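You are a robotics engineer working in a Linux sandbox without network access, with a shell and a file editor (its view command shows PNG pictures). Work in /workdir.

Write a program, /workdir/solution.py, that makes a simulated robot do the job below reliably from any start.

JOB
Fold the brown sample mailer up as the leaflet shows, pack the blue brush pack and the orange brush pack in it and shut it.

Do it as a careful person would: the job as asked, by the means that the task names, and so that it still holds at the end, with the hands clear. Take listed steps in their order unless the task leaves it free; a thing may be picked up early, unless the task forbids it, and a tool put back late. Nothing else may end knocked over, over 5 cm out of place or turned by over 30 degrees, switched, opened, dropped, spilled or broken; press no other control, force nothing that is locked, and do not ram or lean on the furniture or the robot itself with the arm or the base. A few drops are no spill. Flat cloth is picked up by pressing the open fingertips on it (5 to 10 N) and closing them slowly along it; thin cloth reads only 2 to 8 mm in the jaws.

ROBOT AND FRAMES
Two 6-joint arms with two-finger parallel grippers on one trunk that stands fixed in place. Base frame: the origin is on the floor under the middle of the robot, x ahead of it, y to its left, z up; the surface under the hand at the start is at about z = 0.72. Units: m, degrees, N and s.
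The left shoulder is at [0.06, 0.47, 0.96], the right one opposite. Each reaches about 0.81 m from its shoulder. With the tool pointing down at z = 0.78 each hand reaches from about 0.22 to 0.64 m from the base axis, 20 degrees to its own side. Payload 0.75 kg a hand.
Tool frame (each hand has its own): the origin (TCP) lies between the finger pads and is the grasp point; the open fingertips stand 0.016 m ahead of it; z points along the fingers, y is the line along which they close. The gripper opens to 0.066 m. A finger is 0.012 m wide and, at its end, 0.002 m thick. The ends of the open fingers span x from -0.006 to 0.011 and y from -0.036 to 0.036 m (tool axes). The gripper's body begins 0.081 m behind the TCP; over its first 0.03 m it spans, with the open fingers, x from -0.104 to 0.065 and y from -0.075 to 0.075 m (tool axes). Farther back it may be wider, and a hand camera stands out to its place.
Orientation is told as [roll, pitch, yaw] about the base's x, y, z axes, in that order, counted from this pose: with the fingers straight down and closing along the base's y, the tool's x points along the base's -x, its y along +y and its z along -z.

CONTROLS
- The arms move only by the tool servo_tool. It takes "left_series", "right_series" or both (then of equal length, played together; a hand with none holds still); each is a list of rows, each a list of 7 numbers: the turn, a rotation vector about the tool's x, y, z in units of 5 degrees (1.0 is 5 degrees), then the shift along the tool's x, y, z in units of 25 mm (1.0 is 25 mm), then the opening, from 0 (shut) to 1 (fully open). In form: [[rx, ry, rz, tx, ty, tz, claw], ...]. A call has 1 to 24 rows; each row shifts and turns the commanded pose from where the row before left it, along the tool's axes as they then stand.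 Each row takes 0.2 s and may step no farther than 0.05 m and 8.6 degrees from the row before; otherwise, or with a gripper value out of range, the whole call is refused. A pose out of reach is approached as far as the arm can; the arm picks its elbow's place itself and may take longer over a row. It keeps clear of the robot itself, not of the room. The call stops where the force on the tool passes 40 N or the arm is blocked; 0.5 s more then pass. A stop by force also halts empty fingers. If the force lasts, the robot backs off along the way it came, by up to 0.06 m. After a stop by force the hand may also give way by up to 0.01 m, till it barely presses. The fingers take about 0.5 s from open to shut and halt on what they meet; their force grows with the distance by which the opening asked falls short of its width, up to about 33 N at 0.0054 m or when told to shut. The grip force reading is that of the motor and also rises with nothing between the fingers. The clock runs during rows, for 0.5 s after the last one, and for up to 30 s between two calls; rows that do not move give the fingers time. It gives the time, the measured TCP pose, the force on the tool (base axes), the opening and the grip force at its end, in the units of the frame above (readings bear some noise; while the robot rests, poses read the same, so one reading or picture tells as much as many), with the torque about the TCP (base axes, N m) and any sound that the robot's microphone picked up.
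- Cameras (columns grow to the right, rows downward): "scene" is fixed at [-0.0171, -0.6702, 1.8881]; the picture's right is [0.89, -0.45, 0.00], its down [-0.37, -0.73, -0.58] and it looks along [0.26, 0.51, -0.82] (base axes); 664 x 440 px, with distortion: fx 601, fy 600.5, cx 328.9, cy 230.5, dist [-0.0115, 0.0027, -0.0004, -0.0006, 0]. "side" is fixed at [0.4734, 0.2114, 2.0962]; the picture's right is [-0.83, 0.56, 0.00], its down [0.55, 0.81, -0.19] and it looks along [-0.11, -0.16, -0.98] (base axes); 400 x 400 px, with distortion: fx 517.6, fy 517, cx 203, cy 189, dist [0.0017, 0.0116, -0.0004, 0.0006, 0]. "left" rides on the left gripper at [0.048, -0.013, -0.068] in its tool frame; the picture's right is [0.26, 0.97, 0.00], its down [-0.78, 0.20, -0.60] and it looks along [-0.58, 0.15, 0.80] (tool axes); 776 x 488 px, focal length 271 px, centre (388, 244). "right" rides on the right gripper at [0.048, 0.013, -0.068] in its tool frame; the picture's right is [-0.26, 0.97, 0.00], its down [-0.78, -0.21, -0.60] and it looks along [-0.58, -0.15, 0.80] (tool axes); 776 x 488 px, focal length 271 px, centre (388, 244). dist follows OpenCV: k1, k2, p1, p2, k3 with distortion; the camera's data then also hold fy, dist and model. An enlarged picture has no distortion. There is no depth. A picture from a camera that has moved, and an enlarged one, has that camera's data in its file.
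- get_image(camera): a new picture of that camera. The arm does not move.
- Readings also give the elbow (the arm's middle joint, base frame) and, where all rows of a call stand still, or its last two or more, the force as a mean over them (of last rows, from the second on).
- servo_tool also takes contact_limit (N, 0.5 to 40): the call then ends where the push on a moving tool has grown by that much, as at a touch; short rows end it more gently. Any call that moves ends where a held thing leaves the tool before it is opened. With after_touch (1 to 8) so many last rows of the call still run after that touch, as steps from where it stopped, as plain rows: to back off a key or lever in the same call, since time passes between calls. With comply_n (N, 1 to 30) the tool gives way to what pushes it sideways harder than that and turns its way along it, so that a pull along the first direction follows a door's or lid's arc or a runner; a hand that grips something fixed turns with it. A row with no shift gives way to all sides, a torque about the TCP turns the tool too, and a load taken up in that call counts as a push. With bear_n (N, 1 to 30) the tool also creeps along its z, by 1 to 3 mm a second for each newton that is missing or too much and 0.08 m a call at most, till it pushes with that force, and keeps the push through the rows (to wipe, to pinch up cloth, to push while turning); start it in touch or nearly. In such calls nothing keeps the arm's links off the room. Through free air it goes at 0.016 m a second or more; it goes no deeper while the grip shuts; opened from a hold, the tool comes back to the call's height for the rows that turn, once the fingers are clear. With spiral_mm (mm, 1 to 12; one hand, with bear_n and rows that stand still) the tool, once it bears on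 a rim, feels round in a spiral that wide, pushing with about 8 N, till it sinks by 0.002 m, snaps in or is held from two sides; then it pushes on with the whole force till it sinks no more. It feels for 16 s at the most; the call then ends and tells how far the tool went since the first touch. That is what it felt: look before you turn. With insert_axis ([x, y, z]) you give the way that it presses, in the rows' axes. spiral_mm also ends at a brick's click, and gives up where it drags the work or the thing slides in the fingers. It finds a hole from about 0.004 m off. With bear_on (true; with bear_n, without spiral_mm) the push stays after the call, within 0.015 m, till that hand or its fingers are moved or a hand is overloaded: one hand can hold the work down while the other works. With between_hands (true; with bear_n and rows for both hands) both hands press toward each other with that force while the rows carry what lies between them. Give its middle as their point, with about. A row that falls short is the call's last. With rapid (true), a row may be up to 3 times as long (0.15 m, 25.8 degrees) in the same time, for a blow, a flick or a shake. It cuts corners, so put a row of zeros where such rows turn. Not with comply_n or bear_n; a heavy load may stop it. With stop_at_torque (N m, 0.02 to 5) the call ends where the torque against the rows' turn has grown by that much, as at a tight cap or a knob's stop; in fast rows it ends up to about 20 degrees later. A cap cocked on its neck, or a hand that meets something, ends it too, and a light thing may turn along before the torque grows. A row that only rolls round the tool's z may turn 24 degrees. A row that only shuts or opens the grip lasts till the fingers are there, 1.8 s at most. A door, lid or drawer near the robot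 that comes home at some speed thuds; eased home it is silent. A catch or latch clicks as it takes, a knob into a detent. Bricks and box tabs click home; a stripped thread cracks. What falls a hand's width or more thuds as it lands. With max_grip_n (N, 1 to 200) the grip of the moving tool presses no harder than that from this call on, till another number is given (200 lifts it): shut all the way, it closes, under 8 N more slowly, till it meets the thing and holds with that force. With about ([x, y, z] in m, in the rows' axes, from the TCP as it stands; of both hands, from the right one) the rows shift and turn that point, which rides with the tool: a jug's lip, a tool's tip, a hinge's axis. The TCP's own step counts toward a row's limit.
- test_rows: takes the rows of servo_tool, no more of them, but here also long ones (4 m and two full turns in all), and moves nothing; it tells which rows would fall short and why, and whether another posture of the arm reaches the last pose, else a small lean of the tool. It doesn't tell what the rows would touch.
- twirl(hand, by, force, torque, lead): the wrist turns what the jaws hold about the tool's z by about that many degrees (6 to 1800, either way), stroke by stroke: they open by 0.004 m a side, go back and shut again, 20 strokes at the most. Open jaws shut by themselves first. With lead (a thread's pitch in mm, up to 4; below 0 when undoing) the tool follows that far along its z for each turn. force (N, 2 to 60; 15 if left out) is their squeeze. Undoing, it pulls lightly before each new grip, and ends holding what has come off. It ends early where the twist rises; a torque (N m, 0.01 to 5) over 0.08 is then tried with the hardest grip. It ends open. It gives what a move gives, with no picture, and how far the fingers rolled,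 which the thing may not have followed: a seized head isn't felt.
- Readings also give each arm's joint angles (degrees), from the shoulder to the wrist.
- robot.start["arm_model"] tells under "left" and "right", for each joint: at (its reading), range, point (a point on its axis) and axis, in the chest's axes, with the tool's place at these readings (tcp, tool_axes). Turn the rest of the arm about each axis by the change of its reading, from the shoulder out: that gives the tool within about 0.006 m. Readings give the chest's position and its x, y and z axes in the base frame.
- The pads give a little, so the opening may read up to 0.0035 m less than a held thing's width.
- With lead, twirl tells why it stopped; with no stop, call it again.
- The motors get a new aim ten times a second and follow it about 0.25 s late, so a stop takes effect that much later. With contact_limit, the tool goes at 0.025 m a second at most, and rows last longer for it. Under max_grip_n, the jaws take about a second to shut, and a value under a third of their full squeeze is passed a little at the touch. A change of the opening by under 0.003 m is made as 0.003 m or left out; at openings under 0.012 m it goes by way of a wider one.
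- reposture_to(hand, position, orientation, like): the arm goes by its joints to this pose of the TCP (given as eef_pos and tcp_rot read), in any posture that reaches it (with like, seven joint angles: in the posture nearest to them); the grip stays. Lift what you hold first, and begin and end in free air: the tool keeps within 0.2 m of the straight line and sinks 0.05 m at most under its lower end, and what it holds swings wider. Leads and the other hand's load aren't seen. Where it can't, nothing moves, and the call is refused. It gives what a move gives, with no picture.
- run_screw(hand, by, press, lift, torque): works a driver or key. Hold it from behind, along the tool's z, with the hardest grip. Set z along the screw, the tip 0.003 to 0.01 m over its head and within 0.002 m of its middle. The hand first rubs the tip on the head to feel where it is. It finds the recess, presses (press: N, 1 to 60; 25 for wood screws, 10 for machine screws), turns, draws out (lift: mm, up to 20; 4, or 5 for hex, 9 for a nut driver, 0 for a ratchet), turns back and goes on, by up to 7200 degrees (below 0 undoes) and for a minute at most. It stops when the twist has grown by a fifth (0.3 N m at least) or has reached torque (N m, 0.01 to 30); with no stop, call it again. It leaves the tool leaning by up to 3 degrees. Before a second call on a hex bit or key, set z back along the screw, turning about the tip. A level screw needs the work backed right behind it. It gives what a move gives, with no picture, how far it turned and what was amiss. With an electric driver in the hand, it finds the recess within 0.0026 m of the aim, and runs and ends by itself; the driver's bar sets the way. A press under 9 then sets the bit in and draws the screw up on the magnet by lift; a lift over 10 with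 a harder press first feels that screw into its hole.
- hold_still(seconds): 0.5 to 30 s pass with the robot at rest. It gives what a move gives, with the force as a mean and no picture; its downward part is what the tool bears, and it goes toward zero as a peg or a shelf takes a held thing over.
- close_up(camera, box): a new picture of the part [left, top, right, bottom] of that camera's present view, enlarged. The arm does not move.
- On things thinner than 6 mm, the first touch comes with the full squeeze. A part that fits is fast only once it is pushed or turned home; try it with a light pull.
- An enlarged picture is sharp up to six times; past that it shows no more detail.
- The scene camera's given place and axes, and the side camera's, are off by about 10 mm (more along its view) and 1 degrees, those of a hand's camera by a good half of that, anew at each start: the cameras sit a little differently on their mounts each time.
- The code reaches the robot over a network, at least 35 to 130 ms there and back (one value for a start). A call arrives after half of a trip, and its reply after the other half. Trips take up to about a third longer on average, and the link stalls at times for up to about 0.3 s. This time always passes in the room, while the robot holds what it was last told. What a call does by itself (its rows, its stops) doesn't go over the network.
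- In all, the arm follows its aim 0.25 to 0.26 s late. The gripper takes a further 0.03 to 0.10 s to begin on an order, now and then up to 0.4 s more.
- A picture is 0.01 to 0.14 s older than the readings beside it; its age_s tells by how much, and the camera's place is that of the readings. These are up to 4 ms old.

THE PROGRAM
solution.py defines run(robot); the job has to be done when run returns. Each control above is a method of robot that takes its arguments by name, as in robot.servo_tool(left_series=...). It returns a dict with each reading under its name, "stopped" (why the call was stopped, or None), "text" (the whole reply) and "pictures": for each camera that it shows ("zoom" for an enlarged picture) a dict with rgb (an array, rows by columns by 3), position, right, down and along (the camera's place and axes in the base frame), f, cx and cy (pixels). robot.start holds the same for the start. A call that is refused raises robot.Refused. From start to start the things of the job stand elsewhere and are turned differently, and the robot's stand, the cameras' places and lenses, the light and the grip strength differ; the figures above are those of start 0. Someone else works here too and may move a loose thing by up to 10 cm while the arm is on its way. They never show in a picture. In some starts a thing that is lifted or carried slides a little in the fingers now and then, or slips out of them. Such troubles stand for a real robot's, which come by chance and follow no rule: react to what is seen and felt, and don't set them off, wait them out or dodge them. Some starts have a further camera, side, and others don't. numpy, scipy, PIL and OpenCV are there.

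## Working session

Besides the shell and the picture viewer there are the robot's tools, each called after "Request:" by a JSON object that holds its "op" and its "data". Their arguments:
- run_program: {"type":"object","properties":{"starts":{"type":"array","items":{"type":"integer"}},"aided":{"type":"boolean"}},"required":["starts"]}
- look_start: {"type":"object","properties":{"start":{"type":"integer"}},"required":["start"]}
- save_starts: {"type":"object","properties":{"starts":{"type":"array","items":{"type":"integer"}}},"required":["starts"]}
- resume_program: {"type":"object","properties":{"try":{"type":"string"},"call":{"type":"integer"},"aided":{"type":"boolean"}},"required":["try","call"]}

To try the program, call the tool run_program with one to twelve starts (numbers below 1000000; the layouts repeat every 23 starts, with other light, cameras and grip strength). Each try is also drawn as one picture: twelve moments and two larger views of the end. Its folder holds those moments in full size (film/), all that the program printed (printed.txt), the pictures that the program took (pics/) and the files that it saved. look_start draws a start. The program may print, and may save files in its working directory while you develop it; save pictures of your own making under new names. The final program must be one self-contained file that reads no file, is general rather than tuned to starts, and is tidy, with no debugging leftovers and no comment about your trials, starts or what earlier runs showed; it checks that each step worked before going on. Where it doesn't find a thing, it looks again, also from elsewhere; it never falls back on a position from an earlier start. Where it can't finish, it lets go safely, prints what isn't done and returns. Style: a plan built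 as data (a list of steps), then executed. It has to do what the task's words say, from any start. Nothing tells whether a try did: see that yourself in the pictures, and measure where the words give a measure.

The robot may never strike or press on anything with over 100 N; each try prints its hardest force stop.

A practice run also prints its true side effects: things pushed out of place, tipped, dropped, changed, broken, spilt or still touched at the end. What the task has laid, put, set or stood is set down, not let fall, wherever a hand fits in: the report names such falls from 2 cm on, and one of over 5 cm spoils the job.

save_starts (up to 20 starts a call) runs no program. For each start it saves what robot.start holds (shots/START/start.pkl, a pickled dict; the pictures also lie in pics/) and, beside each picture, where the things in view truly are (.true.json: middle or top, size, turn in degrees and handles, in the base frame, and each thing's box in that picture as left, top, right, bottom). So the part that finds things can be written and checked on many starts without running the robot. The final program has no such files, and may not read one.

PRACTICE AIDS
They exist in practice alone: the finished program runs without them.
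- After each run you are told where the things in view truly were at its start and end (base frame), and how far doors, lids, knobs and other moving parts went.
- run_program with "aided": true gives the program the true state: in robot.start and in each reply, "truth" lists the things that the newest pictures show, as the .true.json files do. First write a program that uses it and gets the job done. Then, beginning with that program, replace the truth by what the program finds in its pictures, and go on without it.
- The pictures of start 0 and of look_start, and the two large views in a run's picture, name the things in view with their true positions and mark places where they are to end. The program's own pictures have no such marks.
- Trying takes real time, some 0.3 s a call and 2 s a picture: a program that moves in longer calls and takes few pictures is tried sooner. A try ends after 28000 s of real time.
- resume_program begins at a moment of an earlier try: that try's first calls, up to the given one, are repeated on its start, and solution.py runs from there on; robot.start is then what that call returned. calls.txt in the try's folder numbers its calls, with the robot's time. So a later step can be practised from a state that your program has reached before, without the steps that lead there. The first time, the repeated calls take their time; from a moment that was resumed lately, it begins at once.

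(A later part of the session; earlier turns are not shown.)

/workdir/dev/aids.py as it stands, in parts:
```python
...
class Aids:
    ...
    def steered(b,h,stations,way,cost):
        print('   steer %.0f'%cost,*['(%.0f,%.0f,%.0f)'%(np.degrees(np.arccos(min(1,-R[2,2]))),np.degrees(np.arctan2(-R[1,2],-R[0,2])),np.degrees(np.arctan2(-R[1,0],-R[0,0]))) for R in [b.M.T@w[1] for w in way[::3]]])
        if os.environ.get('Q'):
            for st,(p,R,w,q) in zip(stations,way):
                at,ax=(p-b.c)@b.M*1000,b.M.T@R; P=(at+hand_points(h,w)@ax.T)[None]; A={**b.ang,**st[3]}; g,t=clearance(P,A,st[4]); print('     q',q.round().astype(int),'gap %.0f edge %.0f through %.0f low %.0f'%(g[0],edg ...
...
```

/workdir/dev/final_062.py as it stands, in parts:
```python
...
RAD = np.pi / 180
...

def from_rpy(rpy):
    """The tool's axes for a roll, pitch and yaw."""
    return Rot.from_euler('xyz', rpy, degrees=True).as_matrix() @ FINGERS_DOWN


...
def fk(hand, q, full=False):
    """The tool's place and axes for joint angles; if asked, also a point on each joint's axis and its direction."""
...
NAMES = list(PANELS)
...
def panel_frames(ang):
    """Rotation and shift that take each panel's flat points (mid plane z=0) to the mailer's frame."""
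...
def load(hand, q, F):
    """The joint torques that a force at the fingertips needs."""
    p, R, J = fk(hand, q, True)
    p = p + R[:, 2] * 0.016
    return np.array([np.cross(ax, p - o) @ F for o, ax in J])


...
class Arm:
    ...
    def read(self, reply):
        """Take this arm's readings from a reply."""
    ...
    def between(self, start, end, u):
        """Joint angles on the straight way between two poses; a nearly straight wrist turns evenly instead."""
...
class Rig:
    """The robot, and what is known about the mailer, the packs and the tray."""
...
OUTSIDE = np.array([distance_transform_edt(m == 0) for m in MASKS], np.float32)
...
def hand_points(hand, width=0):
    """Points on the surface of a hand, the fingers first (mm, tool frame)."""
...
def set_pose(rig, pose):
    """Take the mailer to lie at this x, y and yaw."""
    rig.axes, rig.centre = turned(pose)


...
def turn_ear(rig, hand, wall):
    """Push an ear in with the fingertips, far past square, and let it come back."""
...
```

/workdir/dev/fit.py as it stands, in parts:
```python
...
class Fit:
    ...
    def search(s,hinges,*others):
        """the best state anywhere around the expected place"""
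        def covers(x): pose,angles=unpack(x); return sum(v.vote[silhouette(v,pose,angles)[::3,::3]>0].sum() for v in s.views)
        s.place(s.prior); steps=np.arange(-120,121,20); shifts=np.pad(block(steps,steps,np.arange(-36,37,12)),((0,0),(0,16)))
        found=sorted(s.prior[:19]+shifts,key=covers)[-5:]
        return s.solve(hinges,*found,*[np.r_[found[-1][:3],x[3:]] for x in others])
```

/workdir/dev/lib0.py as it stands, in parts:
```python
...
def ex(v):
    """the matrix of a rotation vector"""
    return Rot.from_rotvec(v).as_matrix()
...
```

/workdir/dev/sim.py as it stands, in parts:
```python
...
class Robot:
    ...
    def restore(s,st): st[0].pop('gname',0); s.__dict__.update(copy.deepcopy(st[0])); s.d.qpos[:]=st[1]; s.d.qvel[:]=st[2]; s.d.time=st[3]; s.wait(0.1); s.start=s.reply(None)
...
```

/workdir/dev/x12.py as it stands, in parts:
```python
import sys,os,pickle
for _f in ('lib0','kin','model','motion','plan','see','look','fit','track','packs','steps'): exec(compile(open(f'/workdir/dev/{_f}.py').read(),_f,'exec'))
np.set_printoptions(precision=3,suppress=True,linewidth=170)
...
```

```bash
cd /workdir/dev; cat > t30.py <<'E'
import sys,os,pickle,sim
for _f in ('lib0','kin','model','motion','plan','see','look','fit','track','packs','steps','aids','off'): exec(compile(open(f'/workdir/dev/{_f}.py').read(),_f,'exec'))
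OFFLINE=True
r=sim.Robot(4); b=Rig(r); st,d=pickle.load(open('/tmp/ck/4_6.pkl','rb')); r.restore(st); b.__dict__.update(d)
def tell(R): return '(%.0f,%.0f,%.0f)'%(np.degrees(np.arccos(min(1,-R[2,2]))),np.degrees(np.arctan2(-R[1,2],-R[0,2])),np.degrees(np.arctan2(-R[1,0],-R[0,0])))
G={}; exec(open('/workdir/dev/final_062.py').read(),G)
print('real',tell(ex([0,0,5*RAD])@G['from_rpy']([0.1,-57.4,74.1])))
class Stop(Exception): pass
def approach(b,h,goal,*a): raise Stop
ways=[]
Rig.steered=lambda b,h,st,way,cost: ways.append((st,way,cost))
rng=np.random.default_rng(0)
for k in range(14):
    set_pose(b,np.array([0.347,0.124,-5*RAD])+rng.normal(size=3)*[0.005,0.005,1.5*RAD])
    b.ang.update(back=73+rng.normal()*2,lid=6+rng.normal()*2,bearR=-8+rng.normal()*3,wingR=0)
    try: turn_ear(b,'right','back')
    except Stop: pass
    st,way,cost=ways[-1]; a=b.arm['right']; gaps_=[]
    Rs,ts=frames(b.ang) if 'frames' in globals() else panel_frames(b.ang); i=NAMES.index('wingR')
    for w,w1 in zip(way,way[1:]):
        g=99
        for u in np.linspace(0,1,6):
            p,R=fk('right',a.between(w,w1,u)); P=(p-b.c)@b.M*1000+hand_points('right',0)@(b.M.T@R).T
            q=(P-ts[i]*1000)@Rs[i]; uu=q[:,:2]+[130,240]; c=np.clip(uu,0,[419,479]); bes=OUTSIDE[i][c[:,0].astype(int),c[:,1].astype(int)]+abs(uu-c).sum(-1)
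            g=min(g,np.hypot(bes,q[:,2]).min())
        gaps_.append(int(g))
    print('%.0f'%cost,*[tell(b.M.T@w[1]) for w in way[::3]],gaps_)
E
OMP_NUM_THREADS=1 python3 t30.py
```

```text
real (57,-101,79)
7 (56,-101,47) (56,-101,81) (56,-101,81) (64,-107,45) (64,-107,45) (64,-107,45) [28, 28, 31, 34, 33, 30, 19, 19, 20, 10, 10, 24, 35, 40, 45]
7 (48,-110,55) (56,-101,47) (56,-101,47) (64,-107,45) (64,-107,45) (64,-107,45) [30, 30, 35, 38, 35, 34, 19, 19, 20, 11, 11, 23, 37, 41, 46]
6 (56,-101,47) (56,-101,47) (56,-101,47) (64,-107,45) (64,-107,45) (64,-107,45) [28, 28, 33, 38, 34, 32, 30, 21, 20, 11, 11, 24, 36, 41, 45]
9 (56,-101,81) (56,-101,81) (56,-101,81) (64,-107,45) (64,-107,45) (64,-107,45) [34, 31, 31, 33, 32, 30, 17, 17, 21, 10, 10, 23, 34, 39, 44]
7 (48,-110,55) (56,-101,47) (56,-101,47) (64,-107,45) (64,-107,45) (64,-107,45) [29, 29, 34, 37, 35, 32, 19, 19, 20, 11, 11, 24, 37, 41, 46]
8 (56,-101,47) (56,-101,47) (56,-101,47) (64,-107,45) (64,-107,45) (64,-107,45) [27, 27, 31, 37, 30, 27, 23, 16, 15, 10, 10, 24, 34, 39, 44]
8 (56,-101,81) (56,-101,81) (56,-101,81) (64,-107,45) (64,-107,45) (64,-107,45) [34, 31, 32, 33, 32, 29, 17, 17, 20, 10, 10, 24, 34, 39, 44]
6 (56,-101,81) (56,-101,81) (56,-101,81) (64,-107,45) (64,-107,45) (64,-107,45) [34, 31, 32, 32, 32, 28, 28, 30, 20, 9, 9, 23, 34, 39, 44]
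6 (56,-101,47) (56,-101,47) (56,-101,47) (64,-107,45) (64,-107,45) (64,-107,45) [30, 30, 35, 38, 35, 32, 30, 22, 20, 11, 11, 23, 37, 41, 45]
8 (56,-101,47) (56,-101,81) (56,-101,81) (64,-107,45) (64,-107,45) (64,-107,45) [27, 27, 30, 34, 33, 31, 18, 18, 21, 10, 10, 24, 35, 40, 45]
6 (56,-101,47) (56,-101,47) (56,-101,47) (64,-107,45) (64,-107,45) (64,-107,45) [27, 27, 32, 38, 33, 30, 27, 19, 18, 10, 10, 23, 35, 40, 45]
5 (56,-101,47) (56,-101,47) (56,-101,47) (64,-107,45) (64,-107,45) (64,-107,45) [31, 31, 36, 39, 37, 35, 33, 24, 20, 12, 12, 23, 38, 42, 46]
5 (56,-101,47) (56,-101,47) (56,-101,47) (64,-107,45) (64,-107,45) (64,-107,45) [31, 31, 36, 38, 36, 34, 30, 22, 20, 11, 11, 23, 37, 42, 46]
8 (56,-86,135) (56,-101,81) (56,-101,81) (64,-107,45) (64,-107,45) (64,-107,45) [27, 27, 30, 34, 34, 31, 20, 20, 21, 10, 10, 23, 36, 41, 45]
```

```bash
cd /workdir/dev; mkdir -p bak7; cp lib0.py kin.py model.py motion.py plan.py see.py look.py fit.py track.py packs.py steps.py main.py bak7/; grep -n "def edge_gap" -A6 *.py | grep -v "^final\|^steps_old\|^t[0-9]\|^e[0-9_]" ; grep -n "def swing" -A12 motion.py; grep -n "def take_front" -A10 steps.py; grep -n "def carry_pack" -A18 steps.py; grep -n "def arrived" -B14 -A6 steps.py; grep -n "def slide" -A4 steps.py; grep -n "def find_place" -A16 steps.py; grep -n "b.press(" *.py | grep -v "^final\|^steps_old\|^t[0-9]\|^e[0-9_]" | cut -c1-260; cat ed.py
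```

```text
--
--
plan.py:29:def edge_gap(p,R,angles):
plan.py-30-    """how far the cut edges keep from the body of hands at these poses (mm, mailer frame)"""
plan.py-31-    Rs,ts=panel_frames(angles); E=(np.einsum('nij,nj->ni',Rs[S_PANEL],S_POINT)+ts[S_PANEL])[S_HINGE<0][::2]*1000; q=(E[E[:,2]>12]-p[:,None])@R
plan.py-32-    return np.min([np.linalg.norm(np.maximum(abs(q-middle)-half,0),axis=-1).min(1,initial=99) for middle,half in (((0,0,-85),(30,76,15)),((48,0,-84),(18,27,12)),((-67,0,-108),(37,24,27)),((0,0,-190),(30,40,90)))],axis=0)
plan.py-33-def ikv(h,p,R,flip):
plan.py-34-    """joint angles for rows of poses"""
plan.py-35-    sg=SIDE[h]; w=p-HAND*R[:,:,2]-[.06,.47*sg,.96]
64:    def swing(s,h,q,depth=0):
65-        """go straight to these joint angles"""
66-        a=s.arm[h]; a.side=np.clip(a.side+(q-a.q)/0.5,-1,1); a.bear=np.zeros(3)
67-        try: s.aim(h,a.order(q))
68-        except s.r.Refused as why:
69-            s.note('   refused %s'%why)
70-            if depth>1: raise Short(str(why))
71-            s.swing(h,(a.q+q)/2,depth+1); s.swing(h,q,depth+1)
72-        a.goal=fk(h,q+a.cal[:6]); a.qg=q
73-    def aim(s,h,q):
74-        """reposture to a joint order"""
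75-        a=s.arm[h]; p,R=fk(h,q); s.take(s.r.reposture_to(hand=h,position=p.tolist(),orientation=R2rpy(R).tolist(),like=[*q[:2],0,*q[2:]])); a.cmd=p,R; a.qc=q
76-    def send(s,orders,rest=2,resume=True,**kw):
211:def take_front(b,h):
212-    """hold the mailer by its front wall, clear of where it and the lid's flaps will go"""
213-    grip=front_grip(b,h); out=62*cos(b.ang['front'])
214-    later=[(*grip[:3],{'front':0,'lid':6,'tuck':112 if b.ang['tuck']<50 else 70},(),0)]*(len(b.latched)==2)+[(*tipped(b,*grip[:2]),*borne(grip)[2:])]*int(tips_next(b,h))
215-    way=steer(b,h,[front_grip(b,h,np.clip(2*out+18,30,66),max(0,out-25)),grip,borne(grip),*later,grip],rigid=True)
216-    approach(b,h,way[0],60,30); b.jaws(h,0); b.note('front gripped',h)
217-    if not 1<b.arm[h].width<7: raise Short('the front wall is not in the jaws')
218-    b.bear(h,2); b.move(h,way[1:2]); b.ang['front']=88
219-def lid_grip(b,h,back,Y,width,most=41):
220-    """a station for holding the lid by its side, just above the back wall"""
221-    A={'back':back,'lid':0}; station=beside(b,h,'lid',A,point('lid',A,(130,SIDE[h]*Y,0)),width,None,range(1,most+1,8),15)
392:def carry_pack(b,h,name,way):
393-    """pick a pack up, if it is still in its place, and set it down at the end of its way"""
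394-    a=b.arm[h]; pack=b.packs.pop(name); wide=2*pack.half[0]
395-    hover(b,h,way[0],60); b.want(name); worth,near=fit_pack(b,[snap(b,h)],name,pack); b.found(name,near,worth); turn=upright(near.axes)@upright(pack.axes).T
396-    if worth<0.3 or np.linalg.norm((near.centre-pack.centre)[:2])>0.012 or turn[0,0]<cos(10): raise Short('the %s has been moved'%name)
397-    way[:2]=[(np.r_[near.centre[:2],pack.centre[2]]+turn@(p-pack.centre),turn@R,*rest) for p,R,*rest in way[:2]]
398-    b.move(h,way[:1],step=0.015,free=True); b.jaws(h,0,18); b.note('pack gripped',h); p,R=a.pose; corners=(pack_corners(near)-p)@R
399-    for i,w in enumerate(way[1:],1):
400-        if not wide-6<a.width<wide+6: raise Short('the %s is not in the jaws'%name)
401-        b.load=Load(corners,shut_jaws(way[i-1::-1]))
402-        if i==len(way)-2: glance(b,h)
403-        b.move(h,shut_jaws([w]),step=0.008 if i==len(way)-1 else 0.02,ang=7,resume=False)
404-    b.note('pack down',h,az=-90,el=10); b.load=None; b.send({h:[(a.qc,width) for width in wide+np.array([-3,1,5,8])]})
405-    b.move(h,[b.here(h,(0,0,25)),b.here(h,(-10,0,90))]); b.note('pack in',h,az=180,el=70)
406-def pack_in(b,h,name,berth):
407-    """bring a pack to its place in the mailer; where no grip serves at both ends, set it down on the table on the way"""
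408-    look(b,h,'back','lid'); pack=locate_pack(b,h,name,b.packs[name].centre if name in b.packs else b.tray)
409-    if packed(b,name,berth): return
410-    if over_floor(b,pack): return shove_pack(b,name,berth)
55-def find_place(b,P,best,scale,needs,apart=0.016):
56-    """a route for an outline to a clear place near the best one, at which the hands reach what they need"""
57-    grid=np.stack(np.meshgrid(np.arange(0.3,0.45,0.005),np.arange(0,0.36,0.01),np.arange(-39,19,3)),-1).reshape(-1,3); cost=(((grid-best)/scale)**2).sum(1); grid=grid*[1,1,RAD]
58-    spread=lambda P:grid[:,None,:2]+P@ex(grid[:,2:]*UPWARD)[:,:2,:2].transpose(0,2,1); Q=spread(P); x=Q[...,0]; floor=spread(np.array(PANELS['floor'][3])/1000)
59-    clear=np.nonzero((x.min(1)>0.178)&(x.max(1)<b.span[1]+0.003)&(floor[...,0].min(1)>b.span[0]-0.015)&(tray_gap(b,Q)>apart)&(tray_gap(b,(Q+grid[:,None,:2])/2)>0))[0]
60-    if not len(clear): raise Short('no place for the mailer')
61-    near=clear[np.argsort(cost[clear])[:2000]]; spare=np.array([leeway(b,h,stations,grid[near]) for h,stations in needs])
62-    k=(cost[near]+((np.maximum(11-spare,0)/2)**2+40*(spare<2)).sum(0)).argmin(); goal=grid[near[k]]; b.note('   place %s spare %s'%((goal*[1,1,57.3]).round(3),spare[:,k].round()))
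63-    return route_to(b,P,goal,apart)
64-def carry(b,h,route,force=2):
65-    """slide the held mailer along a route"""
66-    home(b,OTHER[h]); p,R=b.arm[h].goal; p,R=(p-b.c)@b.M,b.M.T@R; b.target=route[-1] if route else pose_of(b); b.bear(h,force)
67-    if route: b.move(h,[(c+M@p,M@R,0) for M,c in map(turned,route)],step=0.015,ang=3)
68-    set_pose(b,b.target); b.note('carried to %s'%(pose_of(b)*[1,1,57.3]).round(3),h)
69:def arrived(b):
70-    """whether the mailer was seen where it was carried to"""
71-    return b.target is not None and (abs(pose_of(b)-b.target)<np.array([0.02,0.025,8*RAD])*(1+0.3*b.attempt)).all()
72-## Finding the work
73-# Where the cameras look first (x, y, yaw); nothing is grasped before it has been seen.
74-LOOK_FOR_MAILER,LOOK_FOR_TRAY=(0.38,0.2,0),(0.47,-0.2,0)
75-def note_room(b):
275:def slide(b,h,place):
276-    """carry the held mailer to a place and see that it got there"""
277-    carry(b,h,place(b)); bear_down(b,h); look(b,OTHER[h],'back')
278-## The ears and the side walls
279-def turn_ear(b,h,wall):
55:def find_place(b,P,best,scale,needs,apart=0.016):
56-    """a route for an outline to a clear place near the best one, at which the hands reach what they need"""
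57-    grid=np.stack(np.meshgrid(np.arange(0.3,0.45,0.005),np.arange(0,0.36,0.01),np.arange(-39,19,3)),-1).reshape(-1,3); cost=(((grid-best)/scale)**2).sum(1); grid=grid*[1,1,RAD]
58-    spread=lambda P:grid[:,None,:2]+P@ex(grid[:,2:]*UPWARD)[:,:2,:2].transpose(0,2,1); Q=spread(P); x=Q[...,0]; floor=spread(np.array(PANELS['floor'][3])/1000)
59-    clear=np.nonzero((x.min(1)>0.178)&(x.max(1)<b.span[1]+0.003)&(floor[...,0].min(1)>b.span[0]-0.015)&(tray_gap(b,Q)>apart)&(tray_gap(b,(Q+grid[:,None,:2])/2)>0))[0]
60-    if not len(clear): raise Short('no place for the mailer')
61-    near=clear[np.argsort(cost[clear])[:2000]]; spare=np.array([leeway(b,h,stations,grid[near]) for h,stations in needs])
62-    k=(cost[near]+((np.maximum(11-spare,0)/2)**2+40*(spare<2)).sum(0)).argmin(); goal=grid[near[k]]; b.note('   place %s spare %s'%((goal*[1,1,57.3]).round(3),spare[:,k].round()))
63-    return route_to(b,P,goal,apart)
64-def carry(b,h,route,force=2):
65-    """slide the held mailer along a route"""
66-    home(b,OTHER[h]); p,R=b.arm[h].goal; p,R=(p-b.c)@b.M,b.M.T@R; b.target=route[-1] if route else pose_of(b); b.bear(h,force)
67-    if route: b.move(h,[(c+M@p,M@R,0) for M,c in map(turned,route)],step=0.015,ang=3)
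68-    set_pose(b,b.target); b.note('carried to %s'%(pose_of(b)*[1,1,57.3]).round(3),h)
69-def arrived(b):
70-    """whether the mailer was seen where it was carried to"""
71-    return b.target is not None and (abs(pose_of(b)-b.target)<np.array([0.02,0.025,8*RAD])*(1+0.3*b.attempt)).all()
steps.py:110:    b.press(h,(0,0,-20),1); b.note('pressed',h); b.jaws(h,0,18); b.note('bite',h)
steps.py:120:    approach(b,h,way[0],40); b.move(h,way[1:2],free=True); b.settle(h); b.move(h,way[2:3],step=0.002); b.press(h,(0,0,-8),1); b.note('pressed',h)
steps.py:136:    approach(b,h,way[0],60); b.settle(h,0.002); b.move(h,way[1:2],step=0.003); b.press(h,(0,0,-3),1); b.note('down',h)
steps.py:152:    b.move(h,way[:2]); b.bear(h,0); b.move(h,way[2:5],step=0.006); b.press(h,(0,0,-10),1)
steps.py:158:    b.move(h,[b.here(h,(0,0,-4))],step=0.003); b.press(h,(0,0,-12))
steps.py:187:    b.press(h,b.M@[-4,0,-20]); b.note('pressed',h,az=90,el=5); b.wait(5); b.bear(h,0)
steps.py:463:        b.press(h,(0,0,-force),2); b.note('pressed',h); b.shut=b.finger(h,(1,0,0))[2]<70.5+0.5*b.attempt
x1.py:8:    b.press(tries=1,**{h:(0,0,-force)}); st('pressed'); b.jaws(h,0,squeeze); st('bite')
import re
def edit(f,*pairs):
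    s=open(f).read()
    for a,b in pairs:
        assert s.count(a)==1,(f,a,s.count(a)); s=s.replace(a,b)
    open(f,'w').write(s)
def cut(f,start,end,new=''):
    s=open(f).read(); i=s.index(start); k=s.index(end,i) if end else len(s); open(f,'w').write(s[:i]+new+s[k:])
```

```bash
cd /workdir/dev; grep -n "def spreads" -A5 track.py fit.py look.py; grep -n "s.target\|target=" motion.py | cut -c1-300; python3 - <<'E'
import glob,pickle,numpy as np,re,sys
for _f in ('lib0','kin','model','motion','plan','see','look','fit','track','packs','steps'): exec(compile(open(f'/workdir/dev/{_f}.py').read(),_f,'exec'))
D={}
for d in sorted(glob.glob('/workdir/runs/0[56]*')):
    fs={int(re.search(r'st(\d+)\.pkl',f)[1]):f for f in glob.glob(d+'/**/st*.pkl',recursive=True)}
    tgt=None
    for i in sorted(fs):
        try: n,b,arms=pickle.load(open(fs[i],'rb'))
        except Exception as e: continue
        pose=np.r_[b['c'][:2],np.arctan2(b['M'][1,0],b['M'][0,0])]
        if b.get('target') is not None: tgt=b['target']
        if tgt is not None: D.setdefault(i,[]).append(abs(pose-tgt)*[1000,1000,57.3])
for i in sorted(D): print(i,len(D[i]),np.median(D[i],0).round(),np.max(D[i],0).round())
E
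```

```text
track.py:44:def spreads(b,wanted=()):
track.py-45-    """how far the state may lie from the expected one"""
track.py-46-    loose=dict(back=7,front=4,bearL=5,bearR=5)
track.py-47-    return np.r_[6,6,3,[1 if n in latched_hinges(b) else 10 if n in wanted else loose.get(n,3) for n in HINGES]]
track.py-48-def look(b,h,*wanted,views=1):
track.py-49-    """take pictures till the mailer's place and the wanted hinges are known"""
57:        s.r=robot; s.M=s.c=s.ang=s.seen=None; s.tray=s.leaflet=s.span=None; s.holder=s.load=s.target=None; s.astray=s.shut=False; s.heard=''; s.attempt=0; s.latched=set(); s.packs={}; s.arm={h:Arm(h) for h in HANDS}; s.take(robot.start)Traceback (most recent call last):
  File "<stdin>", line 10, in <module>
KeyError: 'c'
```

```bash
cd /workdir/dev; python3 - <<'E'
import glob,pickle,numpy as np,re,sys
for _f in ('lib0','kin','model','motion','plan','see','look','fit','track','packs','steps'): exec(compile(open(f'/workdir/dev/{_f}.py').read(),_f,'exec'))
D={}
for d in sorted(glob.glob('/workdir/runs/0[56]*')):
    fs={int(re.search(r'st(\d+)\.pkl',f)[1]):f for f in glob.glob(d+'/**/st*.pkl',recursive=True)}
    tgt=None
    for i in sorted(fs):
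        try: n,b,arms=pickle.load(open(fs[i],'rb')); pose=np.r_[b['c'][:2],np.arctan2(b['M'][1,0],b['M'][0,0])]
        except Exception as e: continue
        if b.get('target') is not None: tgt=b['target']
        if tgt is not None: D.setdefault(i,[]).append(((pose-tgt)*[1000,1000,57.3]))
for i in sorted(D): print(i,len(D[i]),np.median(D[i],0).round(),np.min(D[i],0).round(),np.max(D[i],0).round())
E
```

```text
2 35 [13. -2.  0.] [ 4. -6. -1.] [20.  3.  1.]
3 35 [13. -3.  0.] [ 4. -7. -1.] [19.  3.  1.]
4 35 [10. -3.  1.] [ 2. -7. -1.] [18.  3.  1.]
5 35 [ 5. -4.  2.] [-38. -16.   1.] [14.  2. 13.]
6 32 [-1.  0.  0.] [-6. -5. -1.] [4. 5. 2.]
7 32 [-3.  2. -0.] [-8. -2. -3.] [14. 17.  4.]
8 31 [-6.  1. -0.] [-46. -11.  -3.] [15. 17. 16.]
9 31 [-1. -1. -1.] [-38. -47.  -9.] [15. 16.  9.]
10 30 [ 0.  2. -0.] [-5. -6. -3.] [19. 16.  4.]
11 30 [-0.  2.  1.] [-7. -6. -4.] [19. 18.  4.]
12 29 [-1.  2.  1.] [-6. -5. -1.] [8. 6. 3.]
13 29 [ 2. -1. -0.] [-4. -8. -2.] [ 7. 10.  3.]
14 29 [ 4. -6. -1.] [ -2. -10.  -2.] [ 8. 31.  1.]
15 29 [ 2. -5. -0.] [ -6. -13.  -2.] [ 5. 32.  1.]
16 29 [ 1. -3. -0.] [ -6. -11.  -1.] [5. 4. 2.]
17 19 [-0.  1. -0.] [-10. -19.  -2.] [5. 4. 4.]
18 19 [-7. -3. -0.] [-11. -18.  -2.] [7. 2. 4.]
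19 19 [-8. -4.  1.] [-20. -22.  -2.] [-4.  1.  5.]
20 19 [-17.  -7.   0.] [-25. -19.  -2.] [-5. -2.  6.]
21 19 [-17.  -6.   1.] [-26. -19.  -2.] [-7. -1.  6.]
22 19 [-17.  -5.   1.] [-24. -17.  -2.] [-3.  8.  6.]
23 18 [-15.  -3.   1.] [-28. -14.  -4.] [-8.  7.  6.]
24 12 [-16.  -1.   2.] [-21.  -9.  -0.] [-6.  6.  7.]
```

```bash
cd /workdir/dev; python3 - <<'E'
import glob,pickle,numpy as np,re,sys
for _f in ('lib0','kin','model','motion','plan','see','look','fit','track','packs','steps'): exec(compile(open(f'/workdir/dev/{_f}.py').read(),_f,'exec'))
for d in sorted(glob.glob('/workdir/runs/0[56]*')):
    fs={int(re.search(r'st(\d+)\.pkl',f)[1]):f for f in glob.glob(d+'/**/st*.pkl',recursive=True)}
    P={}
    for i in (6,7,8):
        try: n,b,arms=pickle.load(open(fs[i],'rb')); P[i]=np.r_[b['c'][:2],np.arctan2(b['M'][1,0],b['M'][0,0])]*[1000,1000,57.3]
        except Exception as e: continue
    if len(P)==3 and abs(P[8]-P[7])[2]>3: print(d,(P[7]-P[6]).round(),(P[8]-P[7]).round())
E
cd ../runs; for f in $(ls -d 0[56]*/); do l=$(find $f -name log.txt | head -1); [ -n "$l" ] && sed -n '/^== 5/,/^== 9/p' $l | grep -oE "wing[LR]=-?[0-9]+" | awk -F= -v f=$f '($2>8||$2<-8){s=s" "$0} END{if(s)print f,s}'; done
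```

```text
/workdir/runs/058_start77 [-5. -0. -2.] [-41. -10.  18.]
057_start47/  wingR=53 wingR=26
058_start74/  wingR=41 wingR=18
058_start77/  wingL=12 wingL=17 wingR=-39 wingL=52 wingR=-21 wingL=32 wingL=38 wingL=28 wingL=30
061_start118/  wingR=-12 wingR=-10 wingR=-10
```

```bash
cd /workdir/runs; for f in 057_start47 058_start74 058_start77; do echo "#### $f"; sed -n '/^== 6/,/^== 8/p' $(find $f -name log.txt | head -1) | grep -v travel | cut -c1-190 | head -34; done; echo; for f in $(ls -d 0[56]*/); do l=$(find $f -name log.txt | head -1); [ -n "$l" ] && echo $f $(sed -n '/^== 6/,/^== 7/p' $l | grep steer | head -1 | cut -d' ' -f5-) "|" $(sed -n '/^== 7/,/^== 8/p' $l | grep steer | sed -n 2p | cut -d' ' -f5,8,9); done | grep '('
```

```text
#### 057_start47
== 6 turn the right back ear in 368.1 172 real 877
   steer 67 (64,-93,72) (56,-101,113) (56,-115,116) (32,-135,157) (48,-110,160) (48,-110,174)
start r[  80 -158   47] F[-2 -1  1] w0  |m [ 1 -1] 0 t0 
  ! stopped in row 15 (right hand): the force on the tool passed its limit at 40 N (the readings are from after the stop); the commanded pose is now the measured one
   Short Short stopped in row 15 (right hand): the force on the tool passed its limit at 40 N (the readings are from after the stop); the commanded pose is now the measured one [('turn_ear',
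stopped l[-46  63  42] F[-1  3  0] w2 r[ 78 -97  43] F[3 1 4] w0 front=89 wingL=-1 outerL=1 bearR=19 wingR=53 outerR=-3 topR=2 innerR=1 |m [ 9 11] 5 t1 
  stopped: stopped in row 15 (right hand): the force on the tool passed its limit at 40 N (the readings are from after the stop); the commanded pose is now the measured one
   look#190 v1 hit 0.86/144 moved [11  4  1] err [ 3.  -2.2  0.1] bearR 4-5 wingR 26-9 OFF 
   look#193 v2 hit 0.90/280 moved [10  5  1] err [ 2.5 -1.5  0.1] bearR 4-1  
   look#196 v1 hit 0.99/230 err [ 1.9 -2.4  0.2] front 72+1  
   steer 5 (21,106,88)
   look#199 v1 hit 1.00/56 err [ 2.5 -2.   0.1]  glance
front gripped l[-61  55  46] F[1 2 3] w2 front=81 back=82 lid=-3 bearR=4 wingR=26 outerR=0 |m [-4  2] 1 t0 
   look#206 v1 hit 0.93/220 err [-0.5  0.8 -0.9] back 81-2  
   steer 89 (56,-101,81) (56,-101,136) (56,-115,91) (56,-115,56) (56,-115,91) (56,-115,91)
start r[  80 -160   49] F[-2 -1  2] w0 front=89 |m [ 1 -1] 1 t0 
ear in r[ 41 -53  28] F[-2 -4  2] w0 front=91 back=70 bearR=149 |m [2 6] 3 t0 
ear done r[  16 -138  110] F[ 2  2 -2] w0 front=90 bearR=87 |m [2 5] 3 t0 
   look#219 v1 hit 0.97/211 moved [2 4 2] err [-0.7 -0.2 -1.1] back 71-2 bearR 87-0  
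== 7 turn the right front ear in 497.9 219 real 1220
   steer 16 (40,-72,-82) (48,-63,-111) (40,-90,-127) (40,-90,-127) (40,-90,-127) (40,-90,-127)
start r[ -79 -159   47] F[-1 -2  2] w0 front=89 |m [ 2 -1] 0 t0 
ear in r[-29 -57  24] F[-2 -5  2] w0 fearR=156 |m [ 2 -1] 0 t0 
ear done r[ -15 -139  110] F[ 0 -1 -1] w0 fearR=91 |m [ 2 -1] 0 t0 
   look#230 v1 hit 0.98/225 err [ 0.   0.3 -0.4] front 88+1 fearR 91-2  
== 8 turn the left back ear in 532.8 230 real 1313
#### 058_start74
== 6 turn the right back ear in 433.6 212 real 1026
   steer 19 (48,-94,50) (40,-126,62) (40,-126,62) (40,-126,36) (40,-144,41) (40,-144,41)
start r[  85 -158   49] F[-1 -2  2] w0  |m [0 0] 1 t1 
  ! stopped in row 6 (right hand): the force on the tool passed its limit at 40 N (the readings are from after the stop); the commanded pose is now the measured one
   Short Short stopped in row 6 (right hand): the force on the tool passed its limit at 40 N (the readings are from after the stop); the commanded pose is now the measured one [('turn_ear', 
stopped l[ 75 108  53] F[-1  3  2] w4 r[ 44 -70  29] F[0 0 2] w0 back=76 lid=4 bearL=12 wingL=3 bearR=96 wingR=41 |m [-4 35] -8 t1 
  stopped: stopped in row 6 (right hand): the force on the tool passed its limit at 40 N (the readings are from after the stop); the commanded pose is now the measured one
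   look#232 v1 hit 0.95/218 moved [18 17  2] err [-0.6 -1.  -0.2] bearR 59-56 wingR 18-18 OFF 
   look#234 v2 hit 0.96/353 moved [18 18  2] err [-0.6 -0.8 -0.2] bearR 59-57 wingR 18-18 OFF 
   steer 2 (73,86,-55) (73,86,-61)
   look#239 v1 hit 0.69/222 err [ 0.8 -3.3  0.3] bearR 59-57 wingR 18-18 OFF glance
back gripped l[65 81 55] F[3 0 0] w2 back=78 lid=1 bearL=2 wingL=1 topL=1 bearR=59 wingR=18 |m [1 1] 0 t0 
   steer 21 (48,-110,55) (40,-126,86) (40,-126,141) (40,-126,156) (32,-135,157) (32,-135,157)
start r[  83 -157   49] F[-1 -2  0] w0 back=80 |m [1 1] 0 t0 
ear in r[ 38 -56  31] F[-2 -4  1] w0 bearR=157 |m [2 1] 0 t0 
ear done r[  15 -140  110] F[ 0  1 -2] w0 bearL=1 bearR=91 |m [3 1] 0 t1 
   look#255 v1 hit 0.94/148 err [-0.5 -1.  -0.1] back 80+1 bearR 91-1 wingR 18-18 OFF 
== 7 turn the left back ear in 542.1 255 real 1353
   look#260 v1 hit 0.97/153 err [ 0.3 -1.9 -0. ] front 70-1 wingR 18-17 OFF 
   steer 4 (29,-101,-87)
   look#263 v1 hit 0.98/61 err [-0.1 -0.3 -0.2] wingR 18-17 OFF glance
front gripped r[-66 -51  49] F[ 0 -3  3] w3 front=81 back=79 |m [-7  4] 0 t0 
   look#270 v1 hit 0.89/220 err [-0.2  0.   0.4] back 79-0 wingR 18-16 OFF 
   steer 37 (48,63,129) (48,78,148) (48,110,-174) (32,135,-157) (32,135,141) (48,125,117)
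start l[ 85 158  48] F[-4  0  1] w0 front=88 |m [0 0] -0 t0 
ear in l[39 58 27] F[-3  2  2] w0 back=71 bearL=154 |m [0 0] -0 t0 
ear done l[ 16 141 110] F[ 3  0 -3] w0 bearL=90 |m [0 0] -0 t0 
   look#282 v1 hit 0.80/151 err [0.4 0.3 0.1] back 71+0 bearL 90+0 wingR 18-16 OFF 
== 8 turn the left front ear in 615.7 282 real 1558
#### 058_start77
== 6 turn the right back ear in 378.7 179 real 946
   steer 17 (48,-78,99) (48,-94,106) (40,-144,66) (32,-158,43) (32,-158,43) (32,-158,43)
start r[  85 -159   48] F[-2 -2  1] w0 bearL=-1 |m [-2  0] -1 t1 
ear in r[ 40 -56  32] F[-3 -4  0] w0 back=78 bearL=4 bearR=171 |m [-6  2] -3 t1 
ear done r[  17 -138  113] F[ 1  0 -2] w0 bearR=99 |m [-5  1] -2 t1 
   look#192 v1 hit 0.98/167 moved [-5  0 -2] err [ 0.7 -1.5 -0.5] back 78-1 bearR 99-3  
== 7 turn the left back ear in 414.0 192 real 1063
   look#197 v1 hit 0.97/192 err [ 0.6 -1.5 -0.3] front 73+0  
   steer 5 (21,-106,-88)
   look#200 v1 hit 1.00/56 err [ 1.9 -0.2 -0.3]  glance
front gripped r[-63 -53  46] F[-1 -4  1] w2 front=82 |m [-7  2] -1 t0 
   look#207 v1 hit 0.95/219 err [ 2.1 -2.2  0.6] back 78+3  
   steer 43 (48,63,129) (48,78,148) (48,110,-174) (32,135,-157) (40,126,144) (48,125,90)
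start l[ 85 158  48] F[-1  0  2] w0 front=102 |m [-4  2] -1 t15 
ear in l[59 68 37] F[10  9  8] w0 front=132 back=51 lid=2 fearL=-2 bearL=-123 wingL=12 fearR=-13 bearR=97 outerR=10 |m [-59  -5] 12 t41 
ear done l[ 19 140 109] F[ 3  0 -3] w0 back=68 lid=-0 bearL=-54 wingL=17 fearR=-2 wingR=-39 outerR=1 |m [-45  -6] 13 t46 
   look#222 v2 hit 0.60/206 BAD moved [-71  -8   7] err [-28.3   1.   -5. ] front 132-43 back 68+24 bearL -54+146 wingL 17-17 wingR -39+40 OFF 
   look#227 v4 hit 0.42/455 BAD moved [-69 -19   7] err [-31.1  -9.5  -5.4] front 132-48 back 68+22 lid -0+7 bearL -54+141 wingL 17-10 wingR -39+41 OFF 
   look#233 v6 hit 0.87/889 moved [-40  -7  17] err [-1.4 -3.4  4.7] front 132-42 back 68+4 bearL -54+144 wingR -40+41 OFF 
== 8 turn the left front ear in 565.9 233 real 1656

056_start23/ 50 [41, 17, 15, 20, 23, 14, 18, 14, 9, 8, 9, 13, 11, 12, 23, 51] (56,-86,135) (48,-110,111) (56,-115,91) (32,-158,65) (56,-115,56) (56,-115,56) |
056_start25/ 60 [36, 14, 20, 18, 18, 18, 18, 12, 8, 3, 0, 4, 11, 12, 23, 51] (48,-110,55) (56,-115,91) (56,-115,91) (56,-115,56) (56,-115,56) (56,-115,56) |
056_start27/ 49 [38, 12, 11, 17, 13, 14, 15, 4, 10, 11, 14, 10, 8, 12, 14, 43] (48,-94,-151) (48,-94,-151) (48,-110,174) (32,-135,175) (40,-126,-144) (48,-141,-89) |
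056_start29/ 45 [38, 12, 10, 16, 21, 12, 8, 7, 10, 11, 10, 12, 6, 10, 12, 46] (48,-78,-131) (48,-94,-151) (40,-126,-118) (32,-135,-164) (40,-126,-144) (40,-144,-92) |
056_start31/ 48 [39, 11, 11, 17, 12, 8, 8, 7, 10, 11, 10, 12, 7, 10, 9, 42] (48,-78,-131) (48,-94,-151) (40,-126,-118) (32,-135,-164) (40,-126,-144) (40,-144,-114) |
056_start34/ 66 [38, 14, 16, 18, 19, 18, 18, 12, 8, 4, 0, 5, 11, 12, 23, 51] (56,-101,136) (56,-115,91) (56,-115,91) (64,-107,45) (56,-115,56) (56,-115,56) |
056_start45/ 61 [39, 11, 11, 10, 11, 13, 8, 7, 9, 10, 5, 12, 6, 11, 12, 53] (48,-78,-131) (48,-78,-131) (40,-126,-118) (40,-126,-144) (40,-126,-144) (40,-126,-94) |
057_start47/ 67 (64,-93,72) (56,-101,113) (56,-115,116) (32,-135,157) (48,-110,160) (48,-110,174) |
057_start49/ 66 (48,-78,71) (48,-110,111) (56,-115,91) (56,-115,56) (56,-115,56) (56,-115,91) |
057_start53/ 61 (56,-101,81) (56,-101,113) (56,-115,91) (32,-158,43) (56,-115,56) (56,-115,91) |
057_start55/ 59 (56,-72,156) (56,-101,113) (56,-115,91) (32,-158,65) (56,-115,56) (56,-115,91) |
057_start56/ 57 (56,-86,105) (56,-86,135) (56,-115,91) (32,-158,65) (56,-115,56) (56,-115,91) |
057_start59/ 60 (56,-86,105) (56,-101,113) (56,-115,91) (32,-158,43) (56,-115,56) (56,-115,91) |
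057_start60/ 59 (56,-86,105) (56,-101,113) (56,-115,91) (32,-158,43) (56,-115,56) (56,-115,91) |
057_start63/ 57 (56,-86,105) (56,-101,113) (56,-115,91) (32,-158,43) (56,-115,56) (56,-115,91) |
058_start70/ 15 (48,-78,99) (48,-94,106) (40,-144,88) (32,-158,43) (32,-158,43) (32,-158,43) | 52 (48,110,-174) (32,135,-157)
058_start71/ 50 (56,-101,47) (56,-101,47) (56,-101,47) (64,-107,45) (64,-107,45) (64,-107,45) | 50 (48,110,-174) (32,135,-157)
058_start72/ 36 (56,-86,105) (48,-110,111) (48,-125,63) (64,-107,45) (64,-107,45) (64,-107,45) | 45 (48,110,-174) (32,135,-157)
058_start74/ 19 (48,-94,50) (40,-126,62) (40,-126,62) (40,-126,36) (40,-144,41) (40,-144,41) | 37 (48,110,-174) (32,135,-157)
058_start77/ 17 (48,-78,99) (48,-94,106) (40,-144,66) (32,-158,43) (32,-158,43) (32,-158,43) | 43 (48,110,-174) (32,135,-157)
058_start79/ 12 (56,-86,156) (56,-101,136) (48,-110,146) (40,-126,156) (32,-135,157) (32,-135,157) | Short for the
058_start82/ 12 (56,-86,70) (56,-86,70) (56,-86,70) (64,-107,45) (64,-107,45) (64,-107,45) | 51 (48,125,-170) (40,126,144)
058_start84/ 22 (48,-78,99) (48,-94,106) (40,-126,86) (40,-144,66) (32,-158,43) (32,-158,43) | 48 (48,110,-174) (32,135,-157)
058_start89/ 17 (48,-78,99) (48,-94,106) (56,-86,105) (64,-107,45) (64,-107,45) (64,-107,45) | 51 (48,125,-170) (40,126,144)
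059_start100/ 10 (56,-86,105) (48,-94,131) (40,-126,156) (40,-126,156) (40,-144,153) (40,-144,153) | 7 (64,107,-45) (64,107,-45)
059_start102/ 8 (48,-94,-151) (40,-108,-147) (40,-126,-144) (40,-126,156) (32,-135,157) (32,-135,157) | 8 (40,126,-36) (40,126,-36)
059_start103/ 12 (56,-101,47) (48,-110,85) (64,-107,45) (64,-107,45) (64,-107,45) (64,-107,45) | 8 (64,107,-45) (64,107,-45)
059_start107/ 12 (48,-94,50) (40,-144,66) (40,-144,66) (32,-158,43) (32,-158,43) (32,-158,43) | 9 (56,101,-175) (40,126,-156)
059_start109/ 9 (56,-86,105) (56,-86,105) (56,-86,105) (64,-107,45) (64,-107,45) (64,-107,45) | 6 (64,107,-45) (64,107,-45)
059_start113/ 13 (48,-94,77) (40,-126,62) (40,-144,66) (32,-158,43) (32,-158,43) (32,-158,43) | 8 (64,107,-45) (64,107,-45)
059_start114/ 14 (48,-94,77) (48,-94,77) (56,-101,47) (56,-115,25) (56,-115,25) (48,-110,9) | 7 (48,125,-111) (32,135,-139)
059_start92/ 11 (48,-94,77) (40,-144,88) (40,-144,88) (32,-158,43) (32,-158,43) (32,-158,43) | 9 (56,101,172) (40,126,-156)
059_start94/ 14 (48,-94,77) (40,-108,107) (40,-126,156) (40,-126,156) (40,-126,156) (24,-138,121) | 8 (64,107,-45) (64,107,-45)
059_start95/ 13 (48,-78,99) (40,-108,107) (40,-126,86) (40,-126,36) (40,-126,13) (40,-126,13) | 7 (48,110,-131) (32,135,-139)
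059_start97/ 14 (48,-94,77) (48,-94,106) (40,-126,156) (40,-126,156) (32,-135,139) (32,-135,139) | 7 (40,126,-125) (40,126,-156)
059_start98/ 10 (56,-101,47) (56,-101,47) (56,-101,47) (64,-107,45) (64,-107,45) (64,-107,45) | 9 (56,101,172) (40,126,-156)
061_start118/ 13 (48,-141,-57) (40,-144,-92) (40,-144,-92) (32,-135,-164) (24,-138,158) (16,-120,140) | 6 (48,125,-111) (32,135,-139)
061_start122/ 10 (48,-94,77) (40,-108,82) (40,-126,86) (32,-158,43) (32,-158,43) (32,-158,43) | 8 (64,107,-45) (64,107,-45)
061_start137/ 19 (48,-94,77) (48,-94,50) (48,-94,-1) (56,-101,-16) (56,-101,-16) (56,-101,-16) | 8 (48,125,-128) (32,135,-157)
```

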